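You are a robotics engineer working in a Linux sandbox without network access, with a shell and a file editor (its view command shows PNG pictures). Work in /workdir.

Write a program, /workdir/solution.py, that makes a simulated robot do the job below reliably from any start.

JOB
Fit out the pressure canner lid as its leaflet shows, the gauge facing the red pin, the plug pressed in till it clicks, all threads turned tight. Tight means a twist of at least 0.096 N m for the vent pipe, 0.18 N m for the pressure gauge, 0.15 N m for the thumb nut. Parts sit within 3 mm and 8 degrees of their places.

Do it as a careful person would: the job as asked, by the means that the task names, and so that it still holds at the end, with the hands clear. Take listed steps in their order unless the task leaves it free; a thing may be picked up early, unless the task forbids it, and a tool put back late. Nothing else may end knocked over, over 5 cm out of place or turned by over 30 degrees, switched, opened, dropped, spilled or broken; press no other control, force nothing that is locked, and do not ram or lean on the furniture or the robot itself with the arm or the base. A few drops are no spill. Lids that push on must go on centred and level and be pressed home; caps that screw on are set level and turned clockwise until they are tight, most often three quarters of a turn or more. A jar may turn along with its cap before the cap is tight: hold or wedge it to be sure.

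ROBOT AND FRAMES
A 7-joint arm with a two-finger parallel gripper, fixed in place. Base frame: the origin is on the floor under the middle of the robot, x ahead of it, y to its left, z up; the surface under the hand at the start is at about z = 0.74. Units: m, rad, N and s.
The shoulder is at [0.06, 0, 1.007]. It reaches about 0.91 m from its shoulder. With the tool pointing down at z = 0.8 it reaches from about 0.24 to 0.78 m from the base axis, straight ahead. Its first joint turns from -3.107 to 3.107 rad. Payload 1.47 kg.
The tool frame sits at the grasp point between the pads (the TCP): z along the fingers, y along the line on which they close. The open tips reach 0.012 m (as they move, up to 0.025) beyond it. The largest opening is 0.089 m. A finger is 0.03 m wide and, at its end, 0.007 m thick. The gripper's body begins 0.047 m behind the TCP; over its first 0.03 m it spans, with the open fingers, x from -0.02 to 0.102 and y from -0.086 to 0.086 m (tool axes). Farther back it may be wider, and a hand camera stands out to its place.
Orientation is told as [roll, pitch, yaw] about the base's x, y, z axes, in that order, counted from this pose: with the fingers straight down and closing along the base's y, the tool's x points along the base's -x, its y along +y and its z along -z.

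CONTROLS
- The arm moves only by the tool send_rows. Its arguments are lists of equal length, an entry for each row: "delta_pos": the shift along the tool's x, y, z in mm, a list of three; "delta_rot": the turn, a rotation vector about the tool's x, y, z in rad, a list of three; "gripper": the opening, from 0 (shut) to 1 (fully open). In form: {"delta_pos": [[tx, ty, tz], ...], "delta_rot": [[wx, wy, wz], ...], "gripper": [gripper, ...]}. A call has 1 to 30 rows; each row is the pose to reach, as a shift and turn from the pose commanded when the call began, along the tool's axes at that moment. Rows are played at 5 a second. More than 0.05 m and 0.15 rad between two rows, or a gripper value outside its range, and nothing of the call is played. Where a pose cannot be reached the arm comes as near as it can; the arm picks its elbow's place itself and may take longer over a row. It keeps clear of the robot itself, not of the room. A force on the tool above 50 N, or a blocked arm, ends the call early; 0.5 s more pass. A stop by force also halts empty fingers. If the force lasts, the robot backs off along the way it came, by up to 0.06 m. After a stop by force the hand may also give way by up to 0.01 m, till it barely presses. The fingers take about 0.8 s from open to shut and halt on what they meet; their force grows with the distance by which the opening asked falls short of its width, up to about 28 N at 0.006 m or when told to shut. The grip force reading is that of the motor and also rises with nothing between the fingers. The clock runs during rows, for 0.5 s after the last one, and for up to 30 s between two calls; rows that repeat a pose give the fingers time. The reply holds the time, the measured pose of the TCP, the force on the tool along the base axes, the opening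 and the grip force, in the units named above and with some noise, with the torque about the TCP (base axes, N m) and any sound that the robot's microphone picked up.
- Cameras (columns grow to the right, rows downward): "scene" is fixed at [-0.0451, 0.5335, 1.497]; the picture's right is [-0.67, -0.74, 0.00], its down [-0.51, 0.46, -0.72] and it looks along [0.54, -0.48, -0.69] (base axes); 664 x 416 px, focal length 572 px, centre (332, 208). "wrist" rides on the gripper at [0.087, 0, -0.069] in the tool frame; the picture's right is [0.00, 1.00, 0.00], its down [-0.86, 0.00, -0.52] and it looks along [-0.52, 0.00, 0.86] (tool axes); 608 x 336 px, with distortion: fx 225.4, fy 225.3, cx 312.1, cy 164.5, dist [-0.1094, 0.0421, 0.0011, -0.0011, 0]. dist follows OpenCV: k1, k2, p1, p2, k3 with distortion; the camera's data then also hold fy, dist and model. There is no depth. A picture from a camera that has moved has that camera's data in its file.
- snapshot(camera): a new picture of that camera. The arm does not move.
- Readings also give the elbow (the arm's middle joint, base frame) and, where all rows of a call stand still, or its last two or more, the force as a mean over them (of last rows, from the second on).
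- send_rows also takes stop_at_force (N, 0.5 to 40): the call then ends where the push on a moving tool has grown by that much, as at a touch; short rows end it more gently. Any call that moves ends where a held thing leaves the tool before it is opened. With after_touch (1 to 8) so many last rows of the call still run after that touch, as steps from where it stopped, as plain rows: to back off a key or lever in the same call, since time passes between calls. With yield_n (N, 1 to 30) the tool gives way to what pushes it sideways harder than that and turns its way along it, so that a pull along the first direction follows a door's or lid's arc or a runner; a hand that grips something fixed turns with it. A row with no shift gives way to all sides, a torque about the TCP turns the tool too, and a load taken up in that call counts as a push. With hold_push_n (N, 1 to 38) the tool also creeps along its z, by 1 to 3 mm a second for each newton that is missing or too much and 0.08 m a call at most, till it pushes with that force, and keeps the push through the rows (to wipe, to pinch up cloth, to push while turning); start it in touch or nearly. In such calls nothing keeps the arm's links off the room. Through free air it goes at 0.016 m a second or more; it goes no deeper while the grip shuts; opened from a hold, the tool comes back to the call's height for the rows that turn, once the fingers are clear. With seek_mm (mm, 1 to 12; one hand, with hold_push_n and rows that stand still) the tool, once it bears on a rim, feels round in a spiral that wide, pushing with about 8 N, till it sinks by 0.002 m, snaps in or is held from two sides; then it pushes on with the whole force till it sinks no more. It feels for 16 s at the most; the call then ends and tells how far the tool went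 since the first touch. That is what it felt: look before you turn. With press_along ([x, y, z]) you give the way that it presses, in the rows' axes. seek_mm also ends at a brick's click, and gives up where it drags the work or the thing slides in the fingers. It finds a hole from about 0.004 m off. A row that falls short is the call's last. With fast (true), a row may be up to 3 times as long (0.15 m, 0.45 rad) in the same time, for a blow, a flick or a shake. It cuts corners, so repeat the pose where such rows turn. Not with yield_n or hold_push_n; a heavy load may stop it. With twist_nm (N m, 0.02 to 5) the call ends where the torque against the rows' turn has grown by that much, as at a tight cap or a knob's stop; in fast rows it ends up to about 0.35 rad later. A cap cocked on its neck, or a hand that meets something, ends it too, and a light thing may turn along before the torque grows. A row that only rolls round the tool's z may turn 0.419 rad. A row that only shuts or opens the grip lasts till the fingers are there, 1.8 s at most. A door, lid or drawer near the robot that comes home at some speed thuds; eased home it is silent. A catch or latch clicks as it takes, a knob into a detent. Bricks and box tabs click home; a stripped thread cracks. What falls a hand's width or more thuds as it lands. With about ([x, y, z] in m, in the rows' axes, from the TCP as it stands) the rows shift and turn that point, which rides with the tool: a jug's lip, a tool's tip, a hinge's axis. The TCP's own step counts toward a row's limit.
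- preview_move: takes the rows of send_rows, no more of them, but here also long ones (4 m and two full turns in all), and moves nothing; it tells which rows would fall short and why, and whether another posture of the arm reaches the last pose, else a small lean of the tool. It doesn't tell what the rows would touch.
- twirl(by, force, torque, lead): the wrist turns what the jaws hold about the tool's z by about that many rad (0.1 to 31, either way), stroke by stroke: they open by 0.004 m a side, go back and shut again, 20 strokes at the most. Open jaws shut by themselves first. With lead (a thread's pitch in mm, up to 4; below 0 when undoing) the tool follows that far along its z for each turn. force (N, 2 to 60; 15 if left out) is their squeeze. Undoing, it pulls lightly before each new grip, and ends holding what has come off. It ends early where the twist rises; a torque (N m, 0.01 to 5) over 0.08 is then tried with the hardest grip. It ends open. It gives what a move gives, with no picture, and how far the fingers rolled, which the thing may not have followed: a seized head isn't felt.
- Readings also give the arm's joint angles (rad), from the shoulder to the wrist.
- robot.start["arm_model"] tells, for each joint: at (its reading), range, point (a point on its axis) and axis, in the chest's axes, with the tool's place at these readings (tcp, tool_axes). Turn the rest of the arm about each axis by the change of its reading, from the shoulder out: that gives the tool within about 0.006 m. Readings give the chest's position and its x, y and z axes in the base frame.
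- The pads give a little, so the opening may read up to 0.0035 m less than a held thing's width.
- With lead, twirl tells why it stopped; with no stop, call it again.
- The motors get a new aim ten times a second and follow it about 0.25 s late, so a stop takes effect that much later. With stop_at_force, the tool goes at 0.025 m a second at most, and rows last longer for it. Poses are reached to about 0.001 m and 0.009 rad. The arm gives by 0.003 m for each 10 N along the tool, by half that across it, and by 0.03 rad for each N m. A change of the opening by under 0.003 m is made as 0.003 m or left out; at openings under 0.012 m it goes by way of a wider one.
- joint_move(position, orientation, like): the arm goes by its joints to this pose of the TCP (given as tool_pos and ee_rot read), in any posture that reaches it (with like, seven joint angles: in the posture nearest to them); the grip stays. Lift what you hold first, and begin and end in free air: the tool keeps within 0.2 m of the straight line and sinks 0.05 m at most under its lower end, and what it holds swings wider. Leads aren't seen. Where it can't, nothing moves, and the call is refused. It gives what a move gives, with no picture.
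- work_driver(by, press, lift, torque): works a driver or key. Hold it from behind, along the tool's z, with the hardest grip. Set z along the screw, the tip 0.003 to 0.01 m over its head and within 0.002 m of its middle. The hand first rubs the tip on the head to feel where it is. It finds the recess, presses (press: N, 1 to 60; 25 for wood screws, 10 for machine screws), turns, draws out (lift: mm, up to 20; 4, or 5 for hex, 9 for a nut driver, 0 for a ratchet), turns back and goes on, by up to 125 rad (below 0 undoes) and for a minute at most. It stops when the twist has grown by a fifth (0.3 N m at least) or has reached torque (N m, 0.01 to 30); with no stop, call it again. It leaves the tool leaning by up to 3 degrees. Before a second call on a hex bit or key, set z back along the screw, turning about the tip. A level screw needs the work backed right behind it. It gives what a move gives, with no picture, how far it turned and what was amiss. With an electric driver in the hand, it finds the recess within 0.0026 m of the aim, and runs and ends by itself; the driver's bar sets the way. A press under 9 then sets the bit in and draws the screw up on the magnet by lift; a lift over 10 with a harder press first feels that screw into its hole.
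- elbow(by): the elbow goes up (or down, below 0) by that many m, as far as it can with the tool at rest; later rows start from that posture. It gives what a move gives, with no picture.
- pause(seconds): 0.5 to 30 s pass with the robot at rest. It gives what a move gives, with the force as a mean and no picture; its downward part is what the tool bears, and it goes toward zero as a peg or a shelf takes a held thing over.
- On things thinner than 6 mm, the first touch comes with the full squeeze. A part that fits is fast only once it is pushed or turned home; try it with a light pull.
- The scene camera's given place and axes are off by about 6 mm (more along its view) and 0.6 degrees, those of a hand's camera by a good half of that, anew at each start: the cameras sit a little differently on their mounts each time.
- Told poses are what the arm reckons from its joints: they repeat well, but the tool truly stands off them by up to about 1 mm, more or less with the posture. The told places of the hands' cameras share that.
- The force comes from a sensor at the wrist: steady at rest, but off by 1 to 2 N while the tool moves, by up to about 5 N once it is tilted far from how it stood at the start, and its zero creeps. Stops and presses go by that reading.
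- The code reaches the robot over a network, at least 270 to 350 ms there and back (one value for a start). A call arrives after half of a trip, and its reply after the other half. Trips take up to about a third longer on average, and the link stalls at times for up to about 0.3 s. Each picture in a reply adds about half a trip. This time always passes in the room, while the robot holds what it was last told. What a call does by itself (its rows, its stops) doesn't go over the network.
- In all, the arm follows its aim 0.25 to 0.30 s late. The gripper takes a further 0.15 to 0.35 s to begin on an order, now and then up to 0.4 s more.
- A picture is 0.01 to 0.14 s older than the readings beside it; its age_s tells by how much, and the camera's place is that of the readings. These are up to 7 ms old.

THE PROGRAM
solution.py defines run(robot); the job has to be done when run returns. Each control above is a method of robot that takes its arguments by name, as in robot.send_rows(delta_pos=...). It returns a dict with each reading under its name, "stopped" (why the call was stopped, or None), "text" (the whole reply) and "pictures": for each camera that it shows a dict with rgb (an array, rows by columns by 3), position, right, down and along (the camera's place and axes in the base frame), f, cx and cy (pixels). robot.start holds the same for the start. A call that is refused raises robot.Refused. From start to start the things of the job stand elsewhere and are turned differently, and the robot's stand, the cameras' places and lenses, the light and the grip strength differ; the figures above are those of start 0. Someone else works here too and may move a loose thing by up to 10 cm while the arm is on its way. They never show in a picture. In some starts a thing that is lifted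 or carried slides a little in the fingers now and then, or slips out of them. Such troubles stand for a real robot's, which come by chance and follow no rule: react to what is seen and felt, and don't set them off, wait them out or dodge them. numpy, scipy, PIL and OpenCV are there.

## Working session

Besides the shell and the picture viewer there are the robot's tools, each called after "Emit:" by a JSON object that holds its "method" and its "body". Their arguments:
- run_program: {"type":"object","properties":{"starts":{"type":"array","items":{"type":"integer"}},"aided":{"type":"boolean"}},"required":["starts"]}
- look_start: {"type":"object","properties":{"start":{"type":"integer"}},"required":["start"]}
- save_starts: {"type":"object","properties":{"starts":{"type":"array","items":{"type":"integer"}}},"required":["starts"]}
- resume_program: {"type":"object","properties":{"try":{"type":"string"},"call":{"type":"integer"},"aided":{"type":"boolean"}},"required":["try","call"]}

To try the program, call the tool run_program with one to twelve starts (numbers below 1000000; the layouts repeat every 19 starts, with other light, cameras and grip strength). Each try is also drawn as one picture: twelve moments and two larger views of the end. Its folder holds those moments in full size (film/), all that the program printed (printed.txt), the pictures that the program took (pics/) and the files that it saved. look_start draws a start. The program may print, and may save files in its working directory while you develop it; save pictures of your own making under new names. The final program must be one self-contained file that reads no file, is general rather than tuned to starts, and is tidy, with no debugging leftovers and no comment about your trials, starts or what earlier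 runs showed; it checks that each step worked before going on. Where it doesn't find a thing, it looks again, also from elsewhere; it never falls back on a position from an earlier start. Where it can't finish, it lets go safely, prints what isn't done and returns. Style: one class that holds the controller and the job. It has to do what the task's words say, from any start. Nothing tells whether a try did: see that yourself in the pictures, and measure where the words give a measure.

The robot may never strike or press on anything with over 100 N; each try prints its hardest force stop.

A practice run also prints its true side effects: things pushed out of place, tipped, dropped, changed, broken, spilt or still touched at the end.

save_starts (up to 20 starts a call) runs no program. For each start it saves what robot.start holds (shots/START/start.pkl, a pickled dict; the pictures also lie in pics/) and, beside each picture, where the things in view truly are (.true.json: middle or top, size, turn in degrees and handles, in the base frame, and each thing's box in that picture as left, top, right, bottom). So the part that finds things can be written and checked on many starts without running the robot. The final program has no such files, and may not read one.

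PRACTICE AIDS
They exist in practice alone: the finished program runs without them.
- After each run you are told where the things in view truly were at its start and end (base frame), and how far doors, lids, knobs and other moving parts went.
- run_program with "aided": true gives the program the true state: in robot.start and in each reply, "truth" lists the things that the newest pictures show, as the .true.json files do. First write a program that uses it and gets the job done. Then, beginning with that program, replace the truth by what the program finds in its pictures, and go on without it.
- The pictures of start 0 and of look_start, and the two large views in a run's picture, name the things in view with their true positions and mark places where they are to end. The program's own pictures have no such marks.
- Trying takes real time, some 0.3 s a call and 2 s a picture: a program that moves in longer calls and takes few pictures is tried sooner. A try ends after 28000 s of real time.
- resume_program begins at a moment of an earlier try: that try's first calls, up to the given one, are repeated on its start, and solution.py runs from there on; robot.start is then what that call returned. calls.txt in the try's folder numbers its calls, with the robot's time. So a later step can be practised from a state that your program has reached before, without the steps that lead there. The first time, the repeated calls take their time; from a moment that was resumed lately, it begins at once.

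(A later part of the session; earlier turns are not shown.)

```bash
cd /workdir && cat src/a_geometry.py; cat build.sh devlog.py dry2.py ph.py
```

```text
"""Fits out a pressure canner lid: handle, thumb nut, plug, lock pin, vent pipe, weights, washer, gauge.

Poses are 4 x 4 matrices in the base frame. A part's own frame has its origin in the middle of its
underside and z along its axis, as it stands on the finished lid.
"""
import contextlib
import functools
import itertools
from types import SimpleNamespace

import cv2
import numpy as np
from scipy.ndimage import distance_transform_edt, maximum_filter, minimum_filter
from scipy.spatial import cKDTree
from scipy.spatial.transform import Rotation

MM = 0.001
UP = np.array([0.0, 0.0, 1.0])
TABLE_TOP = 0.74


# ---------------------------------------------------------------- poses

def shift(x=0.0, y=0.0, z=0.0):
    pose = np.eye(4)
    pose[:3, 3] = x, y, z
    return pose


def turn(x=0.0, y=0.0, z=0.0):
    """The pose that turns by a rotation vector."""
    pose = np.eye(4)
    pose[:3, :3] = cv2.Rodrigues(np.array([x, y, z], float))[0]
    return pose


def inverse(pose):
    back = np.eye(4)
    back[:3, :3] = pose[:3, :3].T
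    back[:3, 3] = -pose[:3, 3] @ pose[:3, :3]
    return back


def apply(pose, points):
    return np.asarray(points) @ pose[:3, :3].T + pose[:3, 3]


def rotation_vector(pose):
    return Rotation.from_matrix(pose[:3, :3]).as_rotvec()


def unit(vectors):
    return vectors / (np.linalg.norm(vectors, axis=-1, keepdims=True) + 1e-12)


def wrap(angle, period=2 * np.pi):
    return (angle + period / 2) % period - period / 2


def bearing(vector):
    return np.arctan2(vector[1], vector[0])


def alike(first, second, distance, cosine, axes=(0, 1, 2)):
    """Whether two poses are this near each other, and these axes of theirs this nearly parallel."""
    return np.linalg.norm((first - second)[:3, 3]) < distance and (first * second)[:3, axes].sum(0).min() > cosine


def tool_pose(point, azimuth, tilt=0.0):
    """The hand pointing down with its camera toward the azimuth; a positive tilt raises the camera."""
    return shift(*point) @ turn(z=azimuth) @ turn(y=-tilt) @ turn(x=np.pi)


# ---------------------------------------------------------------- shapes, as convex solids (sizes in mm)

TABLE, WOOD, BRASS, RED, BLACK, GREY, GLOSS, ANY, STEEL = range(9)


def solid(lower, upper, colour, place):
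    """The solid between two outlines, as its corners and the planes of its faces."""
    lower, upper = (apply(place, np.array(rim, float) * MM) for rim in (lower, upper))
    axis = place[:3, 2]
    walls = unit(np.cross(np.roll(lower, -1, 0) - lower, upper - lower))
    offsets = np.r_[(walls * lower).sum(1), -axis @ lower[0], axis @ upper[0]]
    return SimpleNamespace(lower=lower, upper=upper, normals=np.vstack([walls, -axis, axis]), offsets=offsets, colour=colour)


def drum(radius, bottom, top, colour, upper=None, corners=28, at=(0, 0), place=np.eye(4)):
    angles = np.arange(corners) * 2 * np.pi / corners
    rims = [np.c_[at[0] + r * np.cos(angles), at[1] + r * np.sin(angles), np.full(corners, z)]
            for r, z in ((radius, bottom), (upper or radius, top))]
    return solid(*rims, colour, place)


def block(length, width, bottom, top, colour, at=(0, 0), place=np.eye(4)):
    rim = np.array([[1, 1], [-1, 1], [-1, -1], [1, -1]]) * [length / 2, width / 2] + at
    return solid(np.c_[rim, [bottom] * 4], np.c_[rim, [top] * 4], colour, place)


def mouth(radius, height, colour=BLACK, at=(0, 0)):
    """The opening of a bore, drawn on the face that it lies in."""
    return drum(radius, height - 0.03, height + 0.03, colour, at=at)


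PLUG_AT, VENT_AT, LOCK_AT, GAUGE_AT = (-38, 65.8), (-38, -65.8), (-70, 0), (66, 0)
DIAL = shift(z=43 * MM) @ turn(y=np.pi / 2)
SHAPES = {
    "lid": [drum(129.3, 0, 9.5, GREY, corners=60), drum(121.3, 9.5, 25.7, GREY, upper=112.8, corners=48),
            drum(112.8, 25.7, 34, GREY, upper=98, corners=48),
            *[block(16, 26, 0, 7.7, GREY, at=(131, 0), place=turn(z=k * np.pi / 3)) for k in range(6)],
            *[drum(12, 34, 45.5, GREY, corners=16, at=at) for at in (PLUG_AT, VENT_AT, LOCK_AT, GAUGE_AT)],
            mouth(4.85, 45.5, at=PLUG_AT), mouth(5.1, 45.5, at=VENT_AT), mouth(4, 45.5, at=LOCK_AT),
            drum(4.7, 45.5, 55, BRASS, at=GAUGE_AT), drum(3, 34, 72, GREY, corners=12),
            *[block(3, 28, 34, 38, GREY, at=(side * 13.5, 0)) for side in (-1, 1)]],
    "leaflet": [block(2, 420, 0, 312, GREY, place=turn(y=0.39)), block(140, 420, 0, 1.5, GREY, at=(70, 0))],
    "board": [block(230, 56, 0, 18, WOOD), drum(4.6, 18, 27, WOOD, corners=12, at=(80, 0))],
    "rest": [block(44, 44, 0, 5, WOOD), block(42, 10, 5, 15, WOOD)],
    "handle": [block(21.5, 26, 0, 18.5, GLOSS), block(21.5, 75, 18.5, 32, GLOSS)],
    "nut": [drum(12, 0, 9.7, BRASS), drum(12, 9.7, 13.2, BRASS, upper=9.3)],
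    "plug": [drum(3.8, 0, 9.5, BLACK), drum(10, 9.5, 17.5, BLACK), drum(10, 17.5, 19, BLACK, upper=8.5)],
    "pin": [drum(3.3, 0, 11.5, STEEL), drum(7.5, 11.5, 21, RED), drum(7.5, 21, 22, RED, upper=6.5)],
    "vent pipe": [drum(3.6, 0, 6.5, BRASS), drum(11, 6.5, 16.7, BRASS, corners=6), drum(3.4, 16.7, 41.7, BRASS)],
    "regulator": [drum(17, 0, 6.2, STEEL), drum(8.7, 6.2, 26.4, STEEL),
                  drum(8.8, 26.4, 38.2, BLACK), drum(8.8, 38.2, 40, BLACK, upper=7.5)],
    "ring": [drum(19, 0, 9, STEEL), mouth(9.8, 9, ANY), mouth(9.8, 0, ANY)],
    "washer": [drum(7, 0, 1.3, GREY), drum(12.2, 1.3, 3, GREY), mouth(5.4, 3, ANY)],
    "gauge": [drum(11.4, 0, 11, BRASS, corners=6), drum(5.8, 11, 18, BRASS),
              drum(26, -8.8, 10, STEEL, corners=40, place=DIAL), drum(24.5, -10, -8.8, STEEL, upper=26, corners=40, place=DIAL)],
}


def kind_of(name):
    return "ring" if name.endswith("ring") else name


def cast(solids, eye, targets, up=UP):
    """For the rays from the eye through the targets: how far they get (1 at the target), and the colour met.

    Polished steel looks grey where it mirrors the ceiling, and can have any colour elsewhere.
    """
    rays = targets - eye
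    depth, colour = np.full(len(rays), np.inf), np.full(len(rays), ANY)
    for body in solids:
        slope = body.normals @ rays.T + 1e-15
        reach = (body.offsets - body.normals @ eye)[:, None] / slope
        entries = np.where(slope < 0, reach, -np.inf)
        entry = entries.max(0)
        hit = (entry < np.where(slope < 0, np.inf, reach).min(0)) & (entry > 0) & (entry < depth)
        depth[hit], colour[hit] = entry[hit], body.colour
        if body.colour == STEEL:
            incoming, normals = unit(rays[hit]), body.normals[entries[:, hit].argmax(0)]
            mirrored = incoming - 2 * (incoming * normals).sum(1, keepdims=True) * normals
            colour[hit] = np.where(mirrored @ up > 0.1, GREY, ANY)
    return depth, colour


def strew(starts, ends, spacing):
    """Points along line segments, with each one's direction."""
    counts = np.maximum(1, np.round(np.linalg.norm(ends - starts, axis=1) / spacing)).astype(int)
    which = np.repeat(np.arange(len(counts)), counts)
    share = (np.arange(len(which)) - (np.cumsum(counts) - counts)[which] + 0.5) / counts[which]
    return starts[which] + share[:, None] * (ends - starts)[which], unit(ends - starts)[which]


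def outline(solids, pose, eye, spacing):
    """The edges seen from the eye: points, directions across them, and the colours behind and ahead."""
    eye, starts, ends = apply(inverse(pose), eye), [], []
    for body in solids:
        facing = body.normals[:-2] @ eye > body.offsets[:-2]
        seams = facing != np.roll(facing, 1)
        starts += [body.lower, body.upper, body.lower[seams]]
        ends += [np.roll(body.lower, -1, 0), np.roll(body.upper, -1, 0), body.upper[seams]]
    points, along = strew(np.vstack(starts), np.vstack(ends), spacing)
    seen = cast(solids, eye, points)[0] > 1 - 0.2 * MM / np.linalg.norm(points - eye, axis=1)
    points, across = points[seen], unit(np.cross(along[seen], points[seen] - eye))
    beside = np.vstack([points - 0.1 * MM * across, points + 0.1 * MM * across])
    behind, ahead = cast(solids, eye, beside, pose[2, :3])[1].reshape(2, -1)
    return apply(pose, points), across @ pose[:3, :3].T, behind, ahead


def skin(solids, spacing):
    """Points spread over the surfaces of the solids."""
    rings = []
    for body in solids:
        levels = np.linspace(0, 1, int(np.linalg.norm(body.upper[0] - body.lower[0]) / spacing) + 2)
        rings += [body.lower + level * (body.upper - body.lower) for level in levels]
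        for rim in (body.lower, body.upper):
            middle = rim.mean(0)
            rings += [middle + share * (rim - middle)
                      for share in np.linspace(0, 1, int(np.linalg.norm(rim[0] - middle) / spacing) + 2)]
    points = strew(np.vstack(rings), np.vstack([np.roll(ring, -1, 0) for ring in rings]), spacing / 2)[0]
    return points[np.unique(np.round(points / spacing), axis=0, return_index=True)[1]]


SKINS = {kind: skin(solids, {"lid": 5, "board": 4, "leaflet": 10}.get(kind, 2) * MM) for kind, solids in SHAPES.items()}
MIDDLES = {kind: (points.min(0) + points.max(0)) / 2 for kind, points in SKINS.items()}
RADII = {kind: np.linalg.norm(points - MIDDLES[kind], axis=1).max() for kind, points in SKINS.items()}
#!/bin/bash
cd /workdir
SRC="src/a_geometry.py src/b_arm.py src/c_vision.py src/c2_finding.py src/c3_grasps.py src/d_motion.py src/e_job.py"
if [ "$1" = final ]; then cat $SRC > solution.py; else cat $SRC truthpose.py devlog.py "$@" > solution.py; fi
python3 -c "import ast;ast.parse(open('solution.py').read())" && wc solution.py


import pickle, time, builtins
_LOG=open('log.txt','a')
def print(*a):
    builtins.print(*a,file=_LOG,flush=True)
    if str(a[0]).startswith('Stopped'): builtins.print(*a)
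def _fmt(a): return ' '.join('%.1f'%x for x in np.ravel(a))
class Spy:
    def __init__(s,r): s.r=r; s.start=r.start; s.Refused=r.Refused; s.calls=0; s.last=None
    def __getattr__(s,k):
        f=getattr(s.r,k)
        def g(**kw):
            s.calls+=1
            try: x=f(**kw)
            except s.Refused as e: print(f'   [{s.calls}] REFUSED',k,str(e)[:150]); raise
            s.last=x
            if x.get('stopped') and 'stop_at_force' not in kw or x.get('heard') or k=='twirl' or 'hold_push_n' in kw:
                print(f'   [{s.calls}] t={x["time"]:.0f}',k,'z %.1f'%(x['tool_pos'][2]*1000-740),'w %.1f'%(x['grip_width']*1000),'F',_fmt(x['wrist_force']),'M',x['moment'],'|',(x.get('stopped') or '')[:60],'|',x.get('heard') or '',x.get('fingers rolled') or '')
            return x
        return g
class Dev(CannerFitter):
    n=0; tag=''; T={}; bias=np.zeros(3)
    def log(s,*a): print(f'[{s.robot.calls} t={s.reading["time"]:.0f} p{s.n}]',*a)
    def picture(s):
        if s.n>300 or s.tag.startswith('sight') and getattr(s,'lost',0)>4: raise SystemError('too many pictures')
        v=super().picture(); r=s.robot.last; s.T={}
        for t in r.get('truth',[]):
            if t['name'] in NAMES: s.T.setdefault(NAMES[t['name']],[]).append(true_pose(t))
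        pickle.dump(dict(pic=dict(r['pictures']['wrist']),truth=r.get('truth',[]),tool=s.tool,width=s.reading['grip_width'],joints=s.joints,poses=dict(s.poses),mount=s.mount,tint=s.tint,table=s.table,held=s.held and (s.held.name,s.held.pose),call=s.robot.calls,done=list(s.done),clutter=s.clutter),open(f'v_{s.n:03d}_{s.tag}.pkl','wb')); s.n+=1
        s.known=getattr(s,'known',{}); s.known.update(s.T)
        return v
    def err(s,name,pose=None,T=None):
        k=kind_of(name); pose=s.poses.get(name) if pose is None else pose; T=T or s.T
        if pose is None: return 'UNKNOWN'
        q=inverse(s.poses['lid'])@pose; out='at '+_fmt(apply(q,MIDDLES[k])/MM)+' tilt %.0f'%np.degrees(np.arccos(np.clip(pose[2,2],-1,1)))
        if k not in T: return out
        r=min(T[k],key=lambda r:np.linalg.norm(r[:3,3]-pose[:3,3])); e=(apply(pose,MIDDLES[k])-apply(r,MIDDLES[k]))/MM; a=abs(np.degrees(np.arccos(np.clip(pose[2,2],-1,1))-np.arccos(np.clip(r[2,2],-1,1))))
        return out+f' err {_fmt(e)} {a:.0f}deg'+(' ******' if np.linalg.norm(e)>3.5 or a>10 and k not in('ring','washer') else '')
    def survey(s):
        s.tag='survey'; t0=time.time(); super().survey()
        s.log('survey %.0fs'%(time.time()-t0),'mount',_fmt(s.mount[:3,3]/MM),'clutter',len(s.clutter))
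        for n in ['lid','leaflet']+FINDING_ORDER:
            e=s.err(n,T=s.known)
            if '**' in e or 'UNK' in e: print('    ',n,e)
    def search(s,name,views,middle,radius,*a):
        r=super().search(name,views,middle,radius,*a); s.lost=0 if r else getattr(s,'lost',0)+1; s.log('search',name,radius,len(views),'match %.2f'%LAST['locate'],s.err(name) if r else 'NOT FOUND'); return r
    def plan(s,name,pose,targets):
        t0=time.time(); p=super().plan(name,pose,targets)
        if not p: return p
        tl=lambda T:np.degrees(np.arctan2(T[2,0],-T[2,2]))
        s.log('plan',name,'%.0f>%.0f'%tuple(np.degrees(np.arccos(np.clip([pose[2,2],targets[0][2,2]],-1,1)))),'%.1fs'%(time.time()-t0),p and f'cost {p.cost:.2f} way {p.grasp.way} at {_fmt(apply(inverse(p.grasp.tool),p.grasp.centre)/MM-[0,0,tip_depth(p.grasp.width)/MM])} pick {tl(p.pick.tool):.0f} c{p.pick.cost:.2f} place {tl(p.place.tool):.0f} c{p.place.cost:.2f} q {_fmt(p.place.joints)}'); return p
    def pick(s,name,plan,*a):
        s.tag='pick_'+name.replace(' ','_'); super().pick(name,plan,*a); s.log('picked',name,'width %.1f'%(s.held.width/MM),'match %.2f'%LAST['fit'])
    def check_hold(s,view):
        b=s.held.pose; super().check_hold(view); k=kind_of(s.held.name)
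        s.log('hold',s.held.name,'shift',_fmt((apply(s.held.pose,MIDDLES[k])-apply(b,MIDDLES[k]))/MM),s.err(s.held.name,s.tool@s.held.pose))
    def aim(s,part):
        c=s.robot.calls; super().aim(part); s.aimed='aim %d: %.2f'%(s.robot.calls-c-1,np.linalg.norm((s.tool@s.held.pose-part)[:2,3])/MM)
    def engages(s):
        c=s.robot.calls; r=super().engages(); s.log('   engages',r,s.robot.calls-c-1,'F',_fmt(s.reading['wrist_force'])); return r
    def probe(s,name):
        s.tag='probe'; super().probe(name); s.log('probe',name,'%.1f'%((s.on_seat(name,s.poses[name]).height-SEATS[name].home)/MM) if name in s.poses else 'ABSENT')
    def wind_gauge(s,*a):
        s.tag='wind_gauge'; r=super().wind_gauge(*a); s.log('wound',a,r,'yaw %.1f'%np.degrees(s.on_seat('gauge',s.poses['gauge']).yaw)); return r
    def draw_tight(s,t):
        y=bearing(s.tool[:3,0]); c=s.robot.calls; r=super().draw_tight(t); s.log('draw_tight',r,s.robot.calls-c,'steps %.1f deg'%np.degrees(wrap(y-bearing(s.tool[:3,0]))),'M',s.reading['moment'][2]); return r
    def plan_drag(s,name):
        t0=time.time(); st,m=super().plan_drag(name); s.log('DRAG',name,s.err(name),'move',_fmt(s.poses['lid'][:3,:3].T@m/MM),'tilt %.0f'%np.degrees(np.arccos(-st.tool[2,2])),'%.0fs'%(time.time()-t0)); return st,m
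    def install(s,name):
        super().install(name); s.log('DONE',name,s.err(name) if kind_of(name) not in ('ring','washer') else '','yaw %.1f'%np.degrees(s.on_seat(name,s.poses[name]).yaw),name=='gauge' and 'true yaw %.0f'%np.degrees(bearing((inverse(s.known['lid'][0])@s.known['gauge'][0])[:3,0])) or '' if s.T else '')
    def follow_lid(s,views):
        b=s.poses['lid']; super().follow_lid(views); m=LAST['fit']; d=inverse(b)@s.poses['lid']
        if np.linalg.norm(d[:3,3])>0.7*MM or m<0.3 or abs(bearing(d[:3,0]))>0.01: s.log('   lid',len(views),'match %.2f'%m,_fmt(d[:3,3]/MM),'%.2f'%np.degrees(bearing(d[:3,0])))
        return m
    def lower(s,goal,**kw):
        r=super().lower(goal,**kw)
        if s.held: s.log('   lowered: part at',_fmt((inverse(s.poses['lid'])@s.tool@s.held.pose)[:3,3]/MM),'F',_fmt(s.reading['wrist_force']),s.__dict__.pop('aimed',''))
        elif r>0.7*MM: s.log('   lowered short by %.1f'%(r/MM))
        return r
    def insert(s,name,*a): s.tag='hover_'+name.replace(' ','_'); return super().insert(name,*a)
    def sight(s,name): s.tag='sight_'+name.replace(' ','_'); return super().sight(name)
    def inspect(s,name):
        s.tag='inspect_'+name.replace(' ','_'); n=s.n; super().inspect(name)
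        if name not in s.poses: return s.log('inspect',name,'ABSENT')
        if kind_of(name) not in PROBED: s.log('inspect',name,s.n-n,'%.1f'%((s.on_seat(name,s.poses[name]).height-SEATS[name].home)/MM),'best %.2f'%max(LAST['fits'][-int((SEATS[name].entry+3*MM-SEATS[name].home)/0.005+1):]),s.err(name))
_print_on=print_on
def print_on(*a):
    r=_print_on(*a); print('   print %.4f'%r); return r
LAST={'fits':[]}
_locate,_fit=locate,fit
def locate(*a,**k):
    r=_locate(*a,**k); LAST['locate']=r[1]; return r
def fit(*a,**k):
    r=_fit(*a,**k); LAST['fit']=r[1]
    if a[1]!='lid': LAST['fits']=LAST['fits'][-30:]+[r[1]]
    return r
def run(robot):
    try: Dev(Spy(robot)).run()
    except SystemError as e: print('Stopped',e)
"""Random places and attitudes for one part, earlier parts seated."""
from dry import *
RUNS=[d.split('/')[1] for d in sorted(glob.glob('runs/03[012]_start*'))]
REST={'handle':[(0,0),(180,0),(90,0),(35,90)],'nut':[(0,0),(180,0),(90,0)],'plug':[(0,0),(180,0),(55,0),(90,0)],'pin':[(0,0),(180,0),(70,0),(90,0)],'vent pipe':[(90,0),(107,0),(63,0)],
 'regulator':[(0,0),(104,0)],'ring':[(0,0)],'washer':[(0,0)],'gauge':[(90,0),(90,180),(0,0)]}
def case(seed,where):
    r=np.random.default_rng(seed); run=RUNS[r.integers(len(RUNS))]; D=make(run); quiet(D); names=list(SEATS); i=r.integers(len(names)); name=names[i]; k=kind_of(name)
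    for n in names[:i]: D.poses[n]=D.seat_pose(n,SEATS[n].home)
    if name not in D.poses: return
    lid=D.poses['lid']; old=D.poses[name]
    for _ in range(3000):
        if where=='moved':
            a=old.copy(); a[:3,3]=0
            if apply(old,SKINS[k])[:,2].min()>TABLE_TOP+0.004 and k=='washer': a=np.eye(4)
            ang=r.uniform(0,7); spot=apply(old,MIDDLES[k])+r.uniform(0.03,0.1)*np.array([np.cos(ang),np.sin(ang),0]); spot[2]=TABLE_TOP
            t=np.degrees(np.arccos(np.clip(a[2,2],-1,1))); t,ro=min(REST[k],key=lambda x:abs(x[0]-t))
        else:
            t,ro=REST[k][r.integers(len(REST[k]))]
            spot=apply(lid,[r.uniform(-0.21,0.17),r.uniform(-0.27,0.3),0]) if where=='table' else apply(lid,[r.uniform(-0.09,0.09),r.uniform(-0.09,0.09),0])
            spot[2]=TABLE_TOP+(0.034 if where=='lid' else 0)
        p=laid(k,turn(y=np.radians(t))@turn(z=np.radians(ro)),spot,r.uniform(0,7)); pts=apply(p,SKINS[k])
        if where=='lid' and np.linalg.norm((spot-lid[:3,3])[:2])>0.085: continue
        if gap_to(pts+0.0015*UP,D.things(name))>0.0005 and inset(D.table,spot)>0.012 and apply(inverse(D.poses['leaflet']),spot)[0]<(0 if abs(apply(inverse(lid),spot)[1])<0.21 else 0.1) and (not len(D.clutter) or np.linalg.norm(D.clutter[:,:2]-spot[:2],axis=1).min()>RADII[k]): break
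    else: return
    D.poses[name]=D.true[name]=p; D.picks=[]
    t=tool_pose(apply(lid,[-0.05,0,0.2]),bearing(lid[:3,3])); D.put(t,postures(D.arm,t)[0])
    return D,name,f'{seed} {run[-3:]} {where} {name} at {np.round(apply(inverse(lid),spot)[:2]/MM)} tilt {np.degrees(np.arccos(p[2,2])):.0f}'
if __name__=='__main__':
    for seed in range(int(sys.argv[2]),int(sys.argv[3])):
        c=case(seed,sys.argv[1])
        if not c: continue
        D,name,text=c; t0=time.time(); ok=go(D,[name])
        print('ok  ' if ok else 'FAIL',text,'%.0fs'%(time.time()-t0),list(dict.fromkeys(D.notes))[:4],[float(c) for n,c in D.picks],flush=True)
from tools import *
import time,sys,os
exec(''.join(open(f'src/{f}.py').read() for f in ('a_geometry','b_arm','c_vision','c2_finding','c3_grasps','d_motion','e_job')))
exec(open('truthpose.py').read())
np.set_printoptions(suppress=True,linewidth=200,precision=3)
def vfile(run,n): return glob.glob(f'runs/{run}/v_{n:03d}_*.pkl')[0]
def state(run,n,start=None):
    v=pk(vfile(run,n)); s=int(run.split('start')[1]) if start is None else start
    st=[d for d in glob.glob('shots/*') if int(d.split('/')[1])%19==s%19][0]
    F=CannerFitter(SimpleNamespace(start=pk(st+'/start.pkl')))
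    F.poses=v['poses']; F.clutter=v['clutter']; F.table=v['table']; F.mount=v['mount']; F.tint=v['tint']; F.v=v
    return F
def view_of(run,n):
    v=pk(vfile(run,n)); w=read_view(v['pic'],v['tint'],v['mount'],finger_solids(v['tool'],v['width'])); w.raw=v; return w
def tl(T): return np.degrees(np.arctan2(T[2,0],-T[2,2]))
def say(p): return p and f'cost {p.cost:.2f} way {p.grasp.way} at {np.round(apply(inverse(p.grasp.tool),p.grasp.centre)/MM-[0,0,tip_depth(p.grasp.width)/MM],1)} pick {tl(p.pick.tool):.0f} c{p.pick.cost:.2f} place {tl(p.place.tool):.0f} c{p.place.cost:.2f} q {np.round(p.place.joints,1)}'
def show(view,items,c,half=0.03,n=330,gain=1.2,creases=False):
    c=np.array(c,float); eye=view.camera[:3,3]; a=unit(c-eye); r=unit(np.cross(a,UP)); d=np.cross(a,r); D=np.linalg.norm(c-eye)
    g=(np.arange(n)-(n-1)/2)/n*2*half
    im=cv2.remap(np.ascontiguousarray(view.raw['pic']['rgb'][...,::-1]),project(view,c+g[None,:,None]*r+g[:,None,None]*d)[0],None,cv2.INTER_CUBIC)
    im=(255*(im/255.)**(1/gain)).astype(np.uint8)
    for kind,pose in items:
        P,A,b,h=outline(SHAPES[kind],pose,eye,half/14); Q=P[(b!=h)|creases]-eye; Q=Q*D/(Q@a)[:,None]
        for x,y in zip(Q@r/2/half*n+(n-1)/2,Q@d/2/half*n+(n-1)/2): cv2.circle(im,(int(x*16),int(y*16)),14,(255,0,255),-1,cv2.LINE_AA,4)
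    return im
```

```bash
cd /workdir && head -c 9000 runs/040_start146/log.txt; ls runs/040_start146 | head -130 | tr '\n' ' '
```

```text
[36 t=54 p12] survey 76s mount 4.7 0.4 -7.2 clutter 7834
[45 t=82 p15] search handle 0.06 3 match 0.43 at 160.7 284.2 16.0 tilt 0
[45 t=82 p15] plan handle 0>0 0.6s cost 4.04 way (0, 30) at -12.0 -0.0 -3.0 pick 30 c2.01 place 30 c0.23 q 1.3 0.5 0.0 1.8 -0.5 1.1 2.3
[53 t=100 p16] picked handle width 22.0 match 0.59
   [55] t=103 joint_move z 115.3 w 0.0 F 1.4 0.9 1.0 M [-0.04, 0.12, -0.06] | the held thing left the tool; the commanded pose is now the  |  
Trying again: the handle slipped out of the fingers.
[67 t=123 p19] search handle 0.16 3 match 0.18 NOT FOUND
[97 t=165 p29] search handle 0.42 10 match 0.19 NOT FOUND
[127 t=213 p39] search handle 0.42 10 match 0.20 at 119.8 112.3 19.8 tilt 154
[137 t=240 p42] search handle 0.06 3 match 0.12 NOT FOUND
[167 t=286 p52] search handle 0.42 10 match 0.21 at 120.1 112.1 19.2 tilt 156
[177 t=313 p55] search handle 0.06 3 match 0.12 NOT FOUND
[186 t=328 p58] search handle 0.16 3 match 0.20 NOT FOUND
[216 t=374 p68] search handle 0.42 10 match 0.24 at 119.7 113.0 19.4 tilt 155
[226 t=402 p71] search handle 0.06 3 match 0.12 at 119.1 110.0 17.7 tilt 180
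[226 t=402 p71] DRAG handle at 119.1 110.0 17.7 tilt 180 move -0.0 30.0 0.0 tilt 0 1s
[231 t=421 p71]    lowered short by 7.8
   [232] t=425 send_rows z 50.5 w 0.0 F -0.3 0.0 -0.1 M [0.0, -0.04, -0.01] |  |  
[245 t=449 p74] search handle 0.06 3 match 0.15 NOT FOUND
[254 t=466 p77] search handle 0.16 3 match 0.21 at 120.1 121.6 10.8 tilt 90
[265 t=492 p80] search handle 0.06 3 match 0.18 NOT FOUND
[274 t=510 p83] search handle 0.16 3 match 0.21 at 120.2 121.6 11.0 tilt 90
[285 t=535 p86] search handle 0.06 3 match 0.18 at 119.9 121.2 11.6 tilt 90
[285 t=535 p86] DRAG handle at 119.9 121.2 11.6 tilt 90 move -7.8 29.0 0.0 tilt 0 1s
[291 t=557 p86]    lowered short by 2.6
   [292] t=562 send_rows z 46.3 w 0.0 F 0.6 -0.7 3.4 M [0.01, -0.04, -0.02] |  |  
[305 t=582 p89] search handle 0.06 3 match 0.19 NOT FOUND
[314 t=596 p92] search handle 0.16 3 match 0.25 at 112.6 149.4 11.1 tilt 90
[325 t=616 p95] search handle 0.06 3 match 0.19 at 112.6 149.3 11.1 tilt 90
[325 t=616 p95] DRAG handle at 112.6 149.3 11.1 tilt 90 move 7.5 -13.0 0.0 tilt 0 1s
[331 t=638 p95]    lowered short by 3.0
   [332] t=640 send_rows z 46.3 w 0.0 F -1.5 -0.2 4.3 M [0.02, -0.02, 0.0] |  |  
[346 t=664 p98] search handle 0.06 3 match 0.21 at 119.7 136.4 11.3 tilt 90
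[346 t=664 p98] DRAG handle at 119.7 136.4 11.3 tilt 90 move -3.9 14.5 0.0 tilt 0 1s
[352 t=686 p98]    lowered short by 3.0
   [353] t=689 send_rows z 46.1 w 0.0 F 0.9 -0.8 4.3 M [-0.01, -0.03, 0.01] |  |  
[366 t=712 p101] search handle 0.06 3 match 0.20 at 116.1 150.2 11.5 tilt 90
[366 t=712 p101] DRAG handle at 116.1 150.2 11.5 tilt 90 move 3.9 -14.5 0.0 tilt 0 1s
[372 t=734 p101]    lowered short by 2.9
   [373] t=737 send_rows z 46.4 w 0.0 F -1.3 0.7 4.2 M [-0.02, 0.02, -0.02] |  |  
[386 t=759 p104] search handle 0.06 3 match 0.20 at 119.5 135.9 11.3 tilt 90
[386 t=759 p104] DRAG handle at 119.5 135.9 11.3 tilt 90 move -3.9 14.5 0.0 tilt 0 1s
[392 t=782 p104]    lowered short by 3.0
   [393] t=784 send_rows z 46.0 w 0.0 F 0.6 -1.0 4.2 M [0.0, -0.03, 0.01] |  |  
Trying again: the handle doesn't come to lie well.
[408 t=808 p107] search handle 0.06 3 match 0.20 NOT FOUND
[417 t=823 p110] search handle 0.16 3 match 0.26 at 116.0 149.8 11.1 tilt 90
[428 t=844 p113] search handle 0.06 3 match 0.20 at 116.3 149.5 11.4 tilt 90
[428 t=844 p113] DRAG handle at 116.3 149.5 11.4 tilt 90 move 3.9 -14.5 0.0 tilt 0 1s
[434 t=865 p113]    lowered short by 2.8
   [435] t=868 send_rows z 46.0 w 0.0 F -1.4 0.7 3.0 M [-0.03, -0.06, -0.01] |  |  
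[448 t=890 p116] search handle 0.06 3 match 0.20 NOT FOUND
[457 t=908 p119] search handle 0.16 3 match 0.23 at 120.1 136.2 10.8 tilt 90
[468 t=934 p122] search handle 0.06 3 match 0.20 at 120.1 136.0 11.4 tilt 90
[468 t=934 p122] DRAG handle at 120.1 136.0 11.4 tilt 90 move -3.9 14.5 0.0 tilt 0 1s
[474 t=957 p122]    lowered short by 2.8
   [475] t=960 send_rows z 46.0 w 0.0 F 0.7 -0.6 4.2 M [-0.04, -0.04, 0.02] |  |  
[488 t=980 p125] search handle 0.06 3 match 0.21 at 114.9 150.3 11.3 tilt 90
[488 t=980 p125] DRAG handle at 114.9 150.3 11.3 tilt 90 move 3.9 -14.5 0.0 tilt 0 1s
[494 t=1001 p125]    lowered short by 3.0
   [495] t=1003 send_rows z 46.1 w 0.0 F -1.3 0.8 4.3 M [-0.03, 0.01, 0.0] |  |  
[508 t=1027 p128] search handle 0.06 3 match 0.20 at 118.6 136.0 11.3 tilt 90
[508 t=1027 p128] DRAG handle at 118.6 136.0 11.3 tilt 90 move -3.9 14.5 0.0 tilt 0 1s
[514 t=1050 p128]    lowered short by 2.8
   [515] t=1052 send_rows z 46.2 w 0.0 F 0.6 -0.4 4.3 M [-0.07, -0.06, -0.03] |  |  
[528 t=1077 p131] search handle 0.06 3 match 0.19 NOT FOUND
[537 t=1092 p134] search handle 0.16 3 match 0.25 at 114.5 150.9 11.1 tilt 90
[548 t=1113 p137] search handle 0.06 3 match 0.20 at 114.7 150.5 11.3 tilt 90
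[548 t=1113 p137] DRAG handle at 114.7 150.5 11.3 tilt 90 move 3.9 -14.5 0.0 tilt 0 1s
[554 t=1133 p137]    lowered short by 2.9
   [555] t=1135 send_rows z 46.1 w 0.0 F -0.9 0.8 3.1 M [-0.02, 0.0, -0.02] |  |  
[568 t=1158 p140] search handle 0.06 3 match 0.22 at 118.5 136.0 11.4 tilt 90
[568 t=1158 p140] DRAG handle at 118.5 136.0 11.4 tilt 90 move -3.9 14.5 0.0 tilt 0 1s
[574 t=1181 p140]    lowered short by 2.9
   [575] t=1183 send_rows z 46.2 w 0.0 F 0.7 -0.3 3.2 M [0.05, 0.0, -0.02] |  |  
Trying again: the handle doesn't come to lie well.
[590 t=1208 p143] search handle 0.06 3 match 0.20 NOT FOUND
[599 t=1223 p146] search handle 0.16 3 match 0.26 at 113.9 150.5 11.1 tilt 90
[610 t=1244 p149] search handle 0.06 3 match 0.19 at 114.2 150.3 11.3 tilt 90
[610 t=1244 p149] DRAG handle at 114.2 150.3 11.3 tilt 90 move 3.9 -14.5 0.0 tilt 0 1s
[616 t=1266 p149]    lowered short by 2.9
   [617] t=1269 send_rows z 46.0 w 0.0 F -1.0 1.0 4.6 M [-0.07, 0.06, -0.02] |  |  
[629 t=1290 p152] search handle 0.06 3 match 0.21 at 118.0 135.4 11.2 tilt 90
[629 t=1290 p152] DRAG handle at 118.0 135.4 11.2 tilt 90 move -3.9 14.5 0.0 tilt 0 1s
[635 t=1311 p152]    lowered short by 2.9
   [636] t=1314 send_rows z 46.0 w 0.0 F 1.4 -0.3 3.6 M [-0.07, 0.09, 0.0] |  |  
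[649 t=1338 p155] search handle 0.06 3 match 0.20 at 114.4 148.9 11.1 tilt 90
[649 t=1338 p155] DRAG handle at 114.4 148.9 11.1 tilt 90 move 3.9 -14.5 0.0 tilt 0 1s
[655 t=1357 p155]    lowered short by 3.2
   [656] t=1360 send_rows z 46.0 w 0.0 F -0.9 0.9 4.2 M [-0.06, 0.07, -0.04] |  |  
[669 t=1384 p158] search handle 0.06 3 match 0.21 at 118.6 135.7 11.3 tilt 90
[669 t=1384 p158] DRAG handle at 118.6 135.7 11.3 tilt 90 move -3.9 14.5 0.0 tilt 0 1s
[675 t=1408 p158]    lowered short by 2.8
   [676] t=1411 send_rows z 45.9 w 0.0 F 1.3 -0.7 4.2 M [-0.02, 0.08, -0.01] |  |  
[689 t=1431 p161] search handle 0.06 3 match 0.20 NOT FOUND
[698 t=1446 p164] search handle 0.16 3 match 0.26 at 114.2 150.2 11.1 tilt 90
[709 t=1466 p167] search handle 0.06 3 match 0.20 at 114.3 150.0 11.5 tilt 90
[709 t=1466 p167] DRAG handle at 114.3 150.0 11.5 tilt 90 move 3.9 -14.5 0.0 tilt 0 1s
[715 t=1488 p167]    lowered short by 2.7
   [716] t=1491 send_rows z 46.1 w 0.0 F -0.2 0.6 3.2 M [-0.04, 0.09, -0.04] |  |  
[728 t=1512 p170] search handle 0.06 3 match 0.19 NOT FOUND
[737 t=1529 p173] search handle 0.16 3 match 0.23 at 118.4 135.3 10.8 tilt 90
[747 t=1554 p176] search handle 0.06 3 match 0.20 at 118.1 135.1 11.3 tilt 90
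[747 t=1554 p176] DRAG handle at 118.1 135.1 11.3 tilt 90 move -3.9 14.5 0.0 tilt 0 1s
[753 t=1578 p176]    lowered short by 3.0
   [754] t=1580 send_rows z 46.1 w 0.0 F 1.0 -0.4 3.0 M [-0.03, 0.06, -0.02] |  |  
Trying again: the handle doesn't come to lie well.
[769 t=1605 p179] search handle 0.06 3 match 0.20 at 114.0 150.1 11.4 tilt 90
[769 t=1605 p179] DRAG handle at 114.0 150.1 11.4 tilt 90 move 3.9 -14.5 0.0 tilt 0 1s
[774 t=1623 p179]    lowered short by 2.8
   [775] t=1625 send_rows z 46.1 w 0.0 F -0.9 0.4 4.6 M [-0.07, 0.04, -0.06] |  |  
[787 t=1644 p182] search handle 0.06 3 match 0.20 at 117.9 136.2 11.4 tilt 90
[787 t=1644 p182] DRAG handle at 117.9 136.2 11.4 tilt 90 move -3.9 14.5 0.0 tilt 0 1s
[793 t=1667 p182]    lowered short by 2.9
   [794] t=1670 send_rows z 46.0 w 0.0 F 1.6 -0.7 4.0 M [0.0, 0.09, -0.02] |  |  
[807 t=1692 p185] search handle 0.06 3 match 0.19 NOT FOUND
[817 t=1712 p188] search handle 0.16 3 match 0.24 at 114.8 149.9 11.5 tilt 90
[828 t=1735 p191] search handle 0.06 3 match 0.20 at 114.9 149.9 11.2 tilt 90
[828 t=1735 p191] DRAG handle at 114.9 149.9 11.2 tilt 90 move 3.9 -14.5 0.0 tilt 0 1s
[833 t=1751 p191]    lowered short by 2.9
   [834] t=1753 send_rows z 46.1 w 0.0 F -0.2 1.6 4.6 M [-0.06, 0.09, -0.02] |  |  
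[846 t=1774 p194] search handle 0.06 3 match 0.19 NOT FOUND
[855 t=1789 p197] search handle 0.16 3 match 0.24 at 119.4 136.3 10.8 tilt 90
[865 t=1808 p200] search handle 0.06 3 match 0.19 at 119.0 136.2 11.2 tilt 90
[865 t=1808 p200] DRAG handle at 119.0 136.2 11.2 tilt 90 move -3.9 14.5 0.0 tilt 0 1s
[871 t=1830 p200]    lowered short by 3.1
   [872] t=1832 send_rows z 46.2 w 0.0 F 1.3 calls.txt film film.png log.txt pics printed.txt solution.py v_000_survey.pkl v_001_survey.pkl v_002_survey.pkl v_003_survey.pkl v_004_survey.pkl v_005_survey.pkl v_006_survey.pkl v_007_survey.pkl v_008_survey.pkl v_009_survey.pkl v_010_survey.pkl v_011_survey.pkl v_012_sight_handle.pkl v_013_sight_handle.pkl v_014_sight_handle.pkl v_015_pick_handle.pkl v_016_sight_handle.pkl v_017_sight_handle.pkl v_018_sight_handle.pkl v_019_sight_handle.pkl v_020_sight_handle.pkl v_021_sight_handle.pkl v_022_sight_handle.pkl v_023_sight_handle.pkl v_024_sight_handle.pkl v_025_sight_handle.pkl v_026_sight_handle.pkl v_027_sight_handle.pkl v_028_sight_handle.pkl v_029_sight_handle.pkl v_030_sight_handle.pkl v_031_sight_handle.pkl v_032_sight_handle.pkl v_033_sight_handle.pkl v_034_sight_handle.pkl v_035_sight_handle.pkl v_036_sight_handle.pkl v_037_sight_handle.pkl v_038_sight_handle.pkl v_039_sight_handle.pkl v_040_sight_handle.pkl v_041_sight_handle.pkl v_042_sight_handle.pkl v_043_sight_handle.pkl v_044_sight_handle.pkl v_045_sight_handle.pkl v_046_sight_handle.pkl v_047_sight_handle.pkl v_048_sight_handle.pkl v_049_sight_handle.pkl v_050_sight_handle.pkl v_051_sight_handle.pkl v_052_sight_handle.pkl v_053_sight_handle.pkl v_054_sight_handle.pkl v_055_sight_handle.pkl v_056_sight_handle.pkl v_057_sight_handle.pkl v_058_sight_handle.pkl v_059_sight_handle.pkl v_060_sight_handle.pkl v_061_sight_handle.pkl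 v_062_sight_handle.pkl v_063_sight_handle.pkl v_064_sight_handle.pkl v_065_sight_handle.pkl v_066_sight_handle.pkl v_067_sight_handle.pkl v_068_sight_handle.pkl v_069_sight_handle.pkl v_070_sight_handle.pkl v_071_sight_handle.pkl v_072_sight_handle.pkl v_073_sight_handle.pkl v_074_sight_handle.pkl v_075_sight_handle.pkl v_076_sight_handle.pkl v_077_sight_handle.pkl v_078_sight_handle.pkl v_079_sight_handle.pkl v_080_sight_handle.pkl v_081_sight_handle.pkl v_082_sight_handle.pkl v_083_sight_handle.pkl v_084_sight_handle.pkl v_085_sight_handle.pkl v_086_sight_handle.pkl v_087_sight_handle.pkl v_088_sight_handle.pkl v_089_sight_handle.pkl v_090_sight_handle.pkl v_091_sight_handle.pkl v_092_sight_handle.pkl v_093_sight_handle.pkl v_094_sight_handle.pkl v_095_sight_handle.pkl v_096_sight_handle.pkl v_097_sight_handle.pkl v_098_sight_handle.pkl v_099_sight_handle.pkl v_100_sight_handle.pkl v_101_sight_handle.pkl v_102_sight_handle.pkl v_103_sight_handle.pkl v_104_sight_handle.pkl v_105_sight_handle.pkl v_106_sight_handle.pkl v_107_sight_handle.pkl v_108_sight_handle.pkl v_109_sight_handle.pkl v_110_sight_handle.pkl v_111_sight_handle.pkl v_112_sight_handle.pkl v_113_sight_handle.pkl v_114_sight_handle.pkl v_115_sight_handle.pkl v_116_sight_handle.pkl v_117_sight_handle.pkl v_118_sight_handle.pkl v_119_sight_handle.pkl v_120_sight_handle.pkl v_121_sight_handle.pkl v_122_sight_handle.pkl 
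```

```bash
cd /workdir && cat tmp/p9.py; cat dry.py; cat bench.py; cat mkres.py; cat sm.py
```

```text
from ph import *
run='040_start146'; F=state(run,95); V=[view_of(run,n) for n in (92,93,94)]; p=F.poses['handle']; c=apply(p,MIDDLES['handle']); oth=F.things('handle')
vol=fuse(V,shift(*c[:2],TABLE_TOP),[-.06,-.06,0],[.06,.06,.1],F.poses['lid']); G=guesses(vol,'handle',oth,F.table); print([round(float(g[0]),2) for g in G[:5]],settle(V,'handle',p,oth)[1])
cols=np.array([[80,200,80],[60,130,200],[0,220,255],[0,0,255],[0,0,0],[220,220,220]],np.float32)
rows=[[],[]]
for v in V:
    e=find_edges(v,'handle',p,2,things=oth); print(len(e.strength),e.strength.mean().round(2),np.abs(e.miss).mean().round(2))
    rows[0].append(show(v,[('handle',p)],c,0.07,gain=1.8)); v.raw['pic']['rgb']=(v.shares[...,:6]@cols)[...,::-1].astype(np.uint8); rows[1].append(show(v,[],c,0.07))
cv2.imwrite('tmp/sheet.png',np.vstack([np.hstack(r) for r in rows]))
"""Kinematic dry run: the job's planning without physics or pictures."""
from ph import *
import random
class Dry(CannerFitter):
    quiet=True
    def setup(s,F):
        s.arm=F.arm; s.poses=dict(F.poses); s.clutter=F.clutter; s.table=F.table; s.notes=[]; s.worst=(1,''); s.true=dict(F.poses); s.tag=''; s.nmoves=0
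        s.put(F.v['tool'],F.v['joints'],FULL_OPENING)
    def put(s,tool,joints,w=None):
        s.reading=dict(s.reading,tool_pos=tool[:3,3],ee_rot=Rotation.from_matrix(tool[:3,:3]*[-1,1,-1]).as_euler('xyz'),stopped=None,wrist_force=[0,0,0]); s.reading['joint angles']=joints
        if w is not None: s.reading['grip_width']=w
    def follow(s,poses,**g):
        j=s.joints
        for p in poses:
            k=solve(s.arm,p,j,spare=-0.6)
            if k is None: s.notes.append('ik:'+s.tag); break
            j=k
        s.put(poses[-1],j); return True
    def swing(s,goal,joints): s.put(goal,joints); s.nmoves+=1; return True
    def grip(s,o):
        s.opening=min(o,FULL_OPENING); s.reading['grip_width']=s.opening if o else getattr(s,'gw',0); return s.reading['grip_width']
    def picture(s): return SimpleNamespace(camera=s.tool@shift(*CAMERA_AT))
    def sight(s,name):
        s.tag='sight '+name; s.poses[name]=s.poses.get(name,s.true[name])
        v=s.look_around(apply(s.poses[name],MIDDLES[kind_of(name)]),0.15,3,name)
        if len(v)<3: s.notes.append(f'{name}: {len(v)} views')
        if name=='gauge' and s.poses[name][2,2]>0.9:
            g=s.poses[name]; v=[view for side in (1,-1) for view in s.look(apply(g,DIAL[:3,3]),0.16,0.9,(),'gauge',side*g[:3,0])]
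    def pick(s,name,plan):
        s.tag='pick '+name; g=plan.grasp; s.gw=g.width; s.grip(g.opening); s.go_above(plan.pick,0.035); s.glide(plan.pick.tool); s.grip(0)
        s.picks=getattr(s,'picks',[])+[(name,round(plan.cost,1))]
        s.held=SimpleNamespace(name=name,pose=inverse(g.tool),width=g.width,grasp=g,origin=plan.pick); del s.poses[name]; s.rise(0.03)
    def lower(s,goal,**k): s.glide(goal); return 0
    def set_down(s,stance):
        s.go_above(stance,0.03); s.glide(stance.tool); name=s.held.name; s.let_go(); p=s.poses[name]; k=kind_of(name)
        tilt=np.degrees(np.arccos(np.clip(p[2,2],-1,1))); t={'plug':55 if tilt>30 else 0,'pin':70 if tilt>50 else 0,'regulator':104 if tilt>60 else 0}.get(k,0 if tilt<50 else 90)
        a=p.copy(); a[:3,3]=0
        if tilt>1: a=turn(*unit(np.cross(UP,p[:3,2]))*np.radians(t-tilt))@a
        s.poses[name]=laid(k,a,np.r_[apply(p,MIDDLES[k])[:2],TABLE_TOP],0)
    def insert(s,name,stance):
        s.tag='insert '+name; seat=SEATS[name]; s.go_above(stance,seat.entry+0.014-seat.lowest); s.glide(stance.tool); s.clicked=True
    def follow_lid(s,v): pass
    def inspect(s,name):
        s.tag='inspect '+name
        if kind_of(name) in PROBED: s.take_from_above(name,SKINS[kind_of(name)][:,2].max(),0.014,0.014,YAWS)
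        elif len(s.look_around(apply(s.poses[name],MIDDLES[kind_of(name)]),0.15,2,name))<2: s.notes.append('few views '+name)
        s.poses[name]=s.seat_pose(name,SEATS[name].home,s.on_seat(name,s.poses[name]).yaw)
    def screw_in(s,name):
        w,low,_,_=HOLDS[name][0]; s.glide(s.take_from_above(name,(low+2.5)*MM,w*MM,(w+8)*MM,YAWS)); s.rise(0.035)
    def screw_on_gauge(s):
        yaw=bearing(s.poses['gauge'][:3,0]); s.glide(s.take_from_above('gauge',0.038,0.02,0.074,[yaw+np.pi/2,yaw-np.pi/2])); s.rise(0.045)
    def recover(s):
        if s.notes[-1].startswith('there is no way'): raise Setback('stuck')
        s.notes.append('setback:'+s.tag); super().recover()
def first_state(run):
    n=min(int(f.split('/v_')[1][:3]) for f in glob.glob(f'runs/{run}/v_*_sight_handle.pkl')); return state(run,n)
def make(run):
    F=first_state(run); D=Dry(F.robot); D.setup(F); return D
import builtins
def go(D,names=SEATS):
    global print
    print=lambda *a:D.notes.append(a[0].replace('Trying again: ',''))
    try:
        for n in names: D.install(n)
        ok=True
    except Setback as e: ok=False; D.notes.append(str(e))
    print=builtins.print; return ok
import ph
def quiet(D):
    ph.print=lambda *a:D.notes.append(a[0].replace('Trying again: ',''))
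if __name__=='__main__':
    for run in sys.argv[1:]:
        t0=time.time(); D=make(run); quiet(D); ok=go(D)
        print(run,ok,'%.0fs'%(time.time()-t0),'missing',[n for n in SEATS if n not in D.true],D.notes[:8],' '.join(f'{n[:5]}{c}' for n,c in D.picks),flush=True)
"""bench.py MEDIAN RUN... : repeats the survey's vision on saved pictures, scaled to this median (0 = as is)."""
from ph import *
import ph
def scaled(pic,g,rng):
    if g==1: return pic
    x=pic['rgb'].astype(np.float32)*g
    if g<1: x+=rng.normal(0,1.5,x.shape)
    return dict(pic,rgb=np.clip(x,0,255).astype(np.uint8))
def bench(run,median):
    fs=sorted(glob.glob(f'runs/{run}/v_0[01]*_survey.pkl')); V=[pk(f) for f in fs]; ref=state(run,len(fs)); F=state(run,len(fs)); rng=np.random.default_rng(0)
    g=median/np.mean([np.median(v['pic']['rgb']) for v in V]) if median else 1
    pics=[scaled(v['pic'],g,rng) for v in V]; F.tint=colour_cast(pics[0]['rgb'])
    mk=lambda i,m:read_view(pics[i],F.tint,m,finger_solids(V[i]['tool'],V[i]['width']))
    first=[mk(i,np.eye(4)) for i in range(4)]
    lid=orient_lid(first[0],spot_lid(first[0])[0],np.radians(range(0,360,2))); m,lid=calibrate(first,lid); F.poses={'lid':lid}
    F.find_lid=lambda:first; F.scan=lambda s:[mk(i,m) for i in range(4,len(V))]
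    M={}; old=ph.locate
    def loc(views,vol,kind,things,table):
        r=old(views,vol,kind,things,table); M[FINDING_ORDER[len(M)]]=r[1]; return r
    ph.locate=loc; F.survey(); ph.locate=old; out=[]
    for n in ['lid','leaflet']+FINDING_ORDER:
        k=kind_of(n)
        if n not in F.poses: out.append(f'{n} MISSING({M.get(n,0):.2f})'); continue
        refs=[p for q,p in ref.poses.items() if kind_of(q)==k]
        if not refs: out.append(f'{n} new{np.round(apply(inverse(F.poses["lid"]),apply(F.poses[n],MIDDLES[k]))/MM)}({M.get(n,0):.2f})'); continue
        e=min(np.linalg.norm(apply(F.poses[n],MIDDLES[k])-apply(p,MIDDLES[k])) for p in refs)/MM
        if e>(0.7 if n=='lid' else 12 if n=='leaflet' else 4): out.append(f'{n} off{e:.1f}({M.get(n,0):.2f})')
    t=apply(inverse(F.poses['lid']),np.c_[F.table,np.full(len(F.table),0.74)])[:,:2]/MM
    print(run[-3:],'g%.2f'%g,'tint',np.round(F.tint-ref.tint,3),'area %.0f'%(cv2.contourArea(t.astype(np.float32))/1000),'mean %.2f min %.2f'%(np.mean(list(M.values())),min(M.values())),'clut',len(F.clutter),'; '.join(out),flush=True)
if __name__=='__main__':
    for run in sys.argv[2:]:
        try: bench(run,float(sys.argv[1]))
        except Exception as e: print(run,'EXC',repr(e)[:100])
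"""mkres.py RUN N exp.py : solution.py = dev build + state of picture N + exp.py (defines go(F)); resume at the call printed."""
import sys,base64,pickle,glob,subprocess,numpy as np
run,n,exp=sys.argv[1],int(sys.argv[2]),sys.argv[3]
v=pickle.load(open(glob.glob(f'runs/{run}/v_{n:03d}_*.pkl')[0],'rb'))
st=pickle.load(open('shots/0/start.pkl','rb'))
L=lambda a:np.asarray(a).tolist()
S=dict(poses={k:L(p) for k,p in v['poses'].items()},mount=L(v['mount']),tint=L(v['tint']),table=L(v['table']),clutter=L(np.round(v['clutter'],4)),held=v['held'] and (v['held'][0],L(v['held'][1])),done=v['done'],start={k:st[k] for k in('arm_model','chest position','chest axes')})
open('tmp/res.py','w').write(f'S={S!r}\n'+'''
def run(robot):
    spy=Spy(robot); spy.start={**S['start'],**robot.start}; F=Dev(spy)
    F.poses={k:np.array(p) for k,p in S['poses'].items()}; F.mount=np.array(S['mount']); F.tint=np.array(S['tint'],np.float32); F.table=np.array(S['table'],np.float32); F.clutter=np.array(S['clutter']).reshape(-1,3); F.done=S['done']
    w=F.reading['grip_width']; F.opening=w
    if S['held']:
        name,pose=S['held'][0],np.array(S['held'][1]); F.opening=0
        g=min(grasps_of(kind_of(name)),key=lambda g:np.abs(inverse(g.tool)-pose)[:3].dot([1,1,1,100]).sum()+100*abs(g.width-w))
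        F.held=SimpleNamespace(name=name,pose=pose,width=w,grasp=g,origin=SimpleNamespace(tool=F.tool,joints=F.joints))
    try: go(F)
    except (SystemError,Setback) as e: print('Stopped',e)
'''+open(exp).read())
subprocess.run(['./build.sh','tmp/res.py']); print('resume at call',v['call']-1)
import sys,glob,re
for d in sorted(sum([glob.glob(f'runs/{a}*') for a in sys.argv[1:]],[])):
    L=open(d+'/log.txt').read().split('\n'); print('==',d[5:],L[-2][:110] if L[-2].startswith('Stopped') else 'END '+L[-2][:22])
    last=None; n=0
    for i,l in enumerate(L):
        if ('Trying' in l or '*****' in l and l[0]=='[' or 'thud' in l or 'crack' in l or 'NOT FOUND' in l) and n<9:
            l=l.replace('deg','').replace('Trying again:','TRY')[:120]
            if l!=last: print('  ',i+1,l); n+=1
            last=l
    taps={}
    for l in L:
        m=re.search(r'picked ([a-z ]+) width',l)
        if m: cur=m.group(1)[:7]; taps.setdefault(cur,[]).append(0)
        if 'lowered: part' in l: taps[cur][-1]+=1
    print('   taps',' '.join(f'{k}{v}'.replace(' ','') for k,v in taps.items() if v!=[1]))
```

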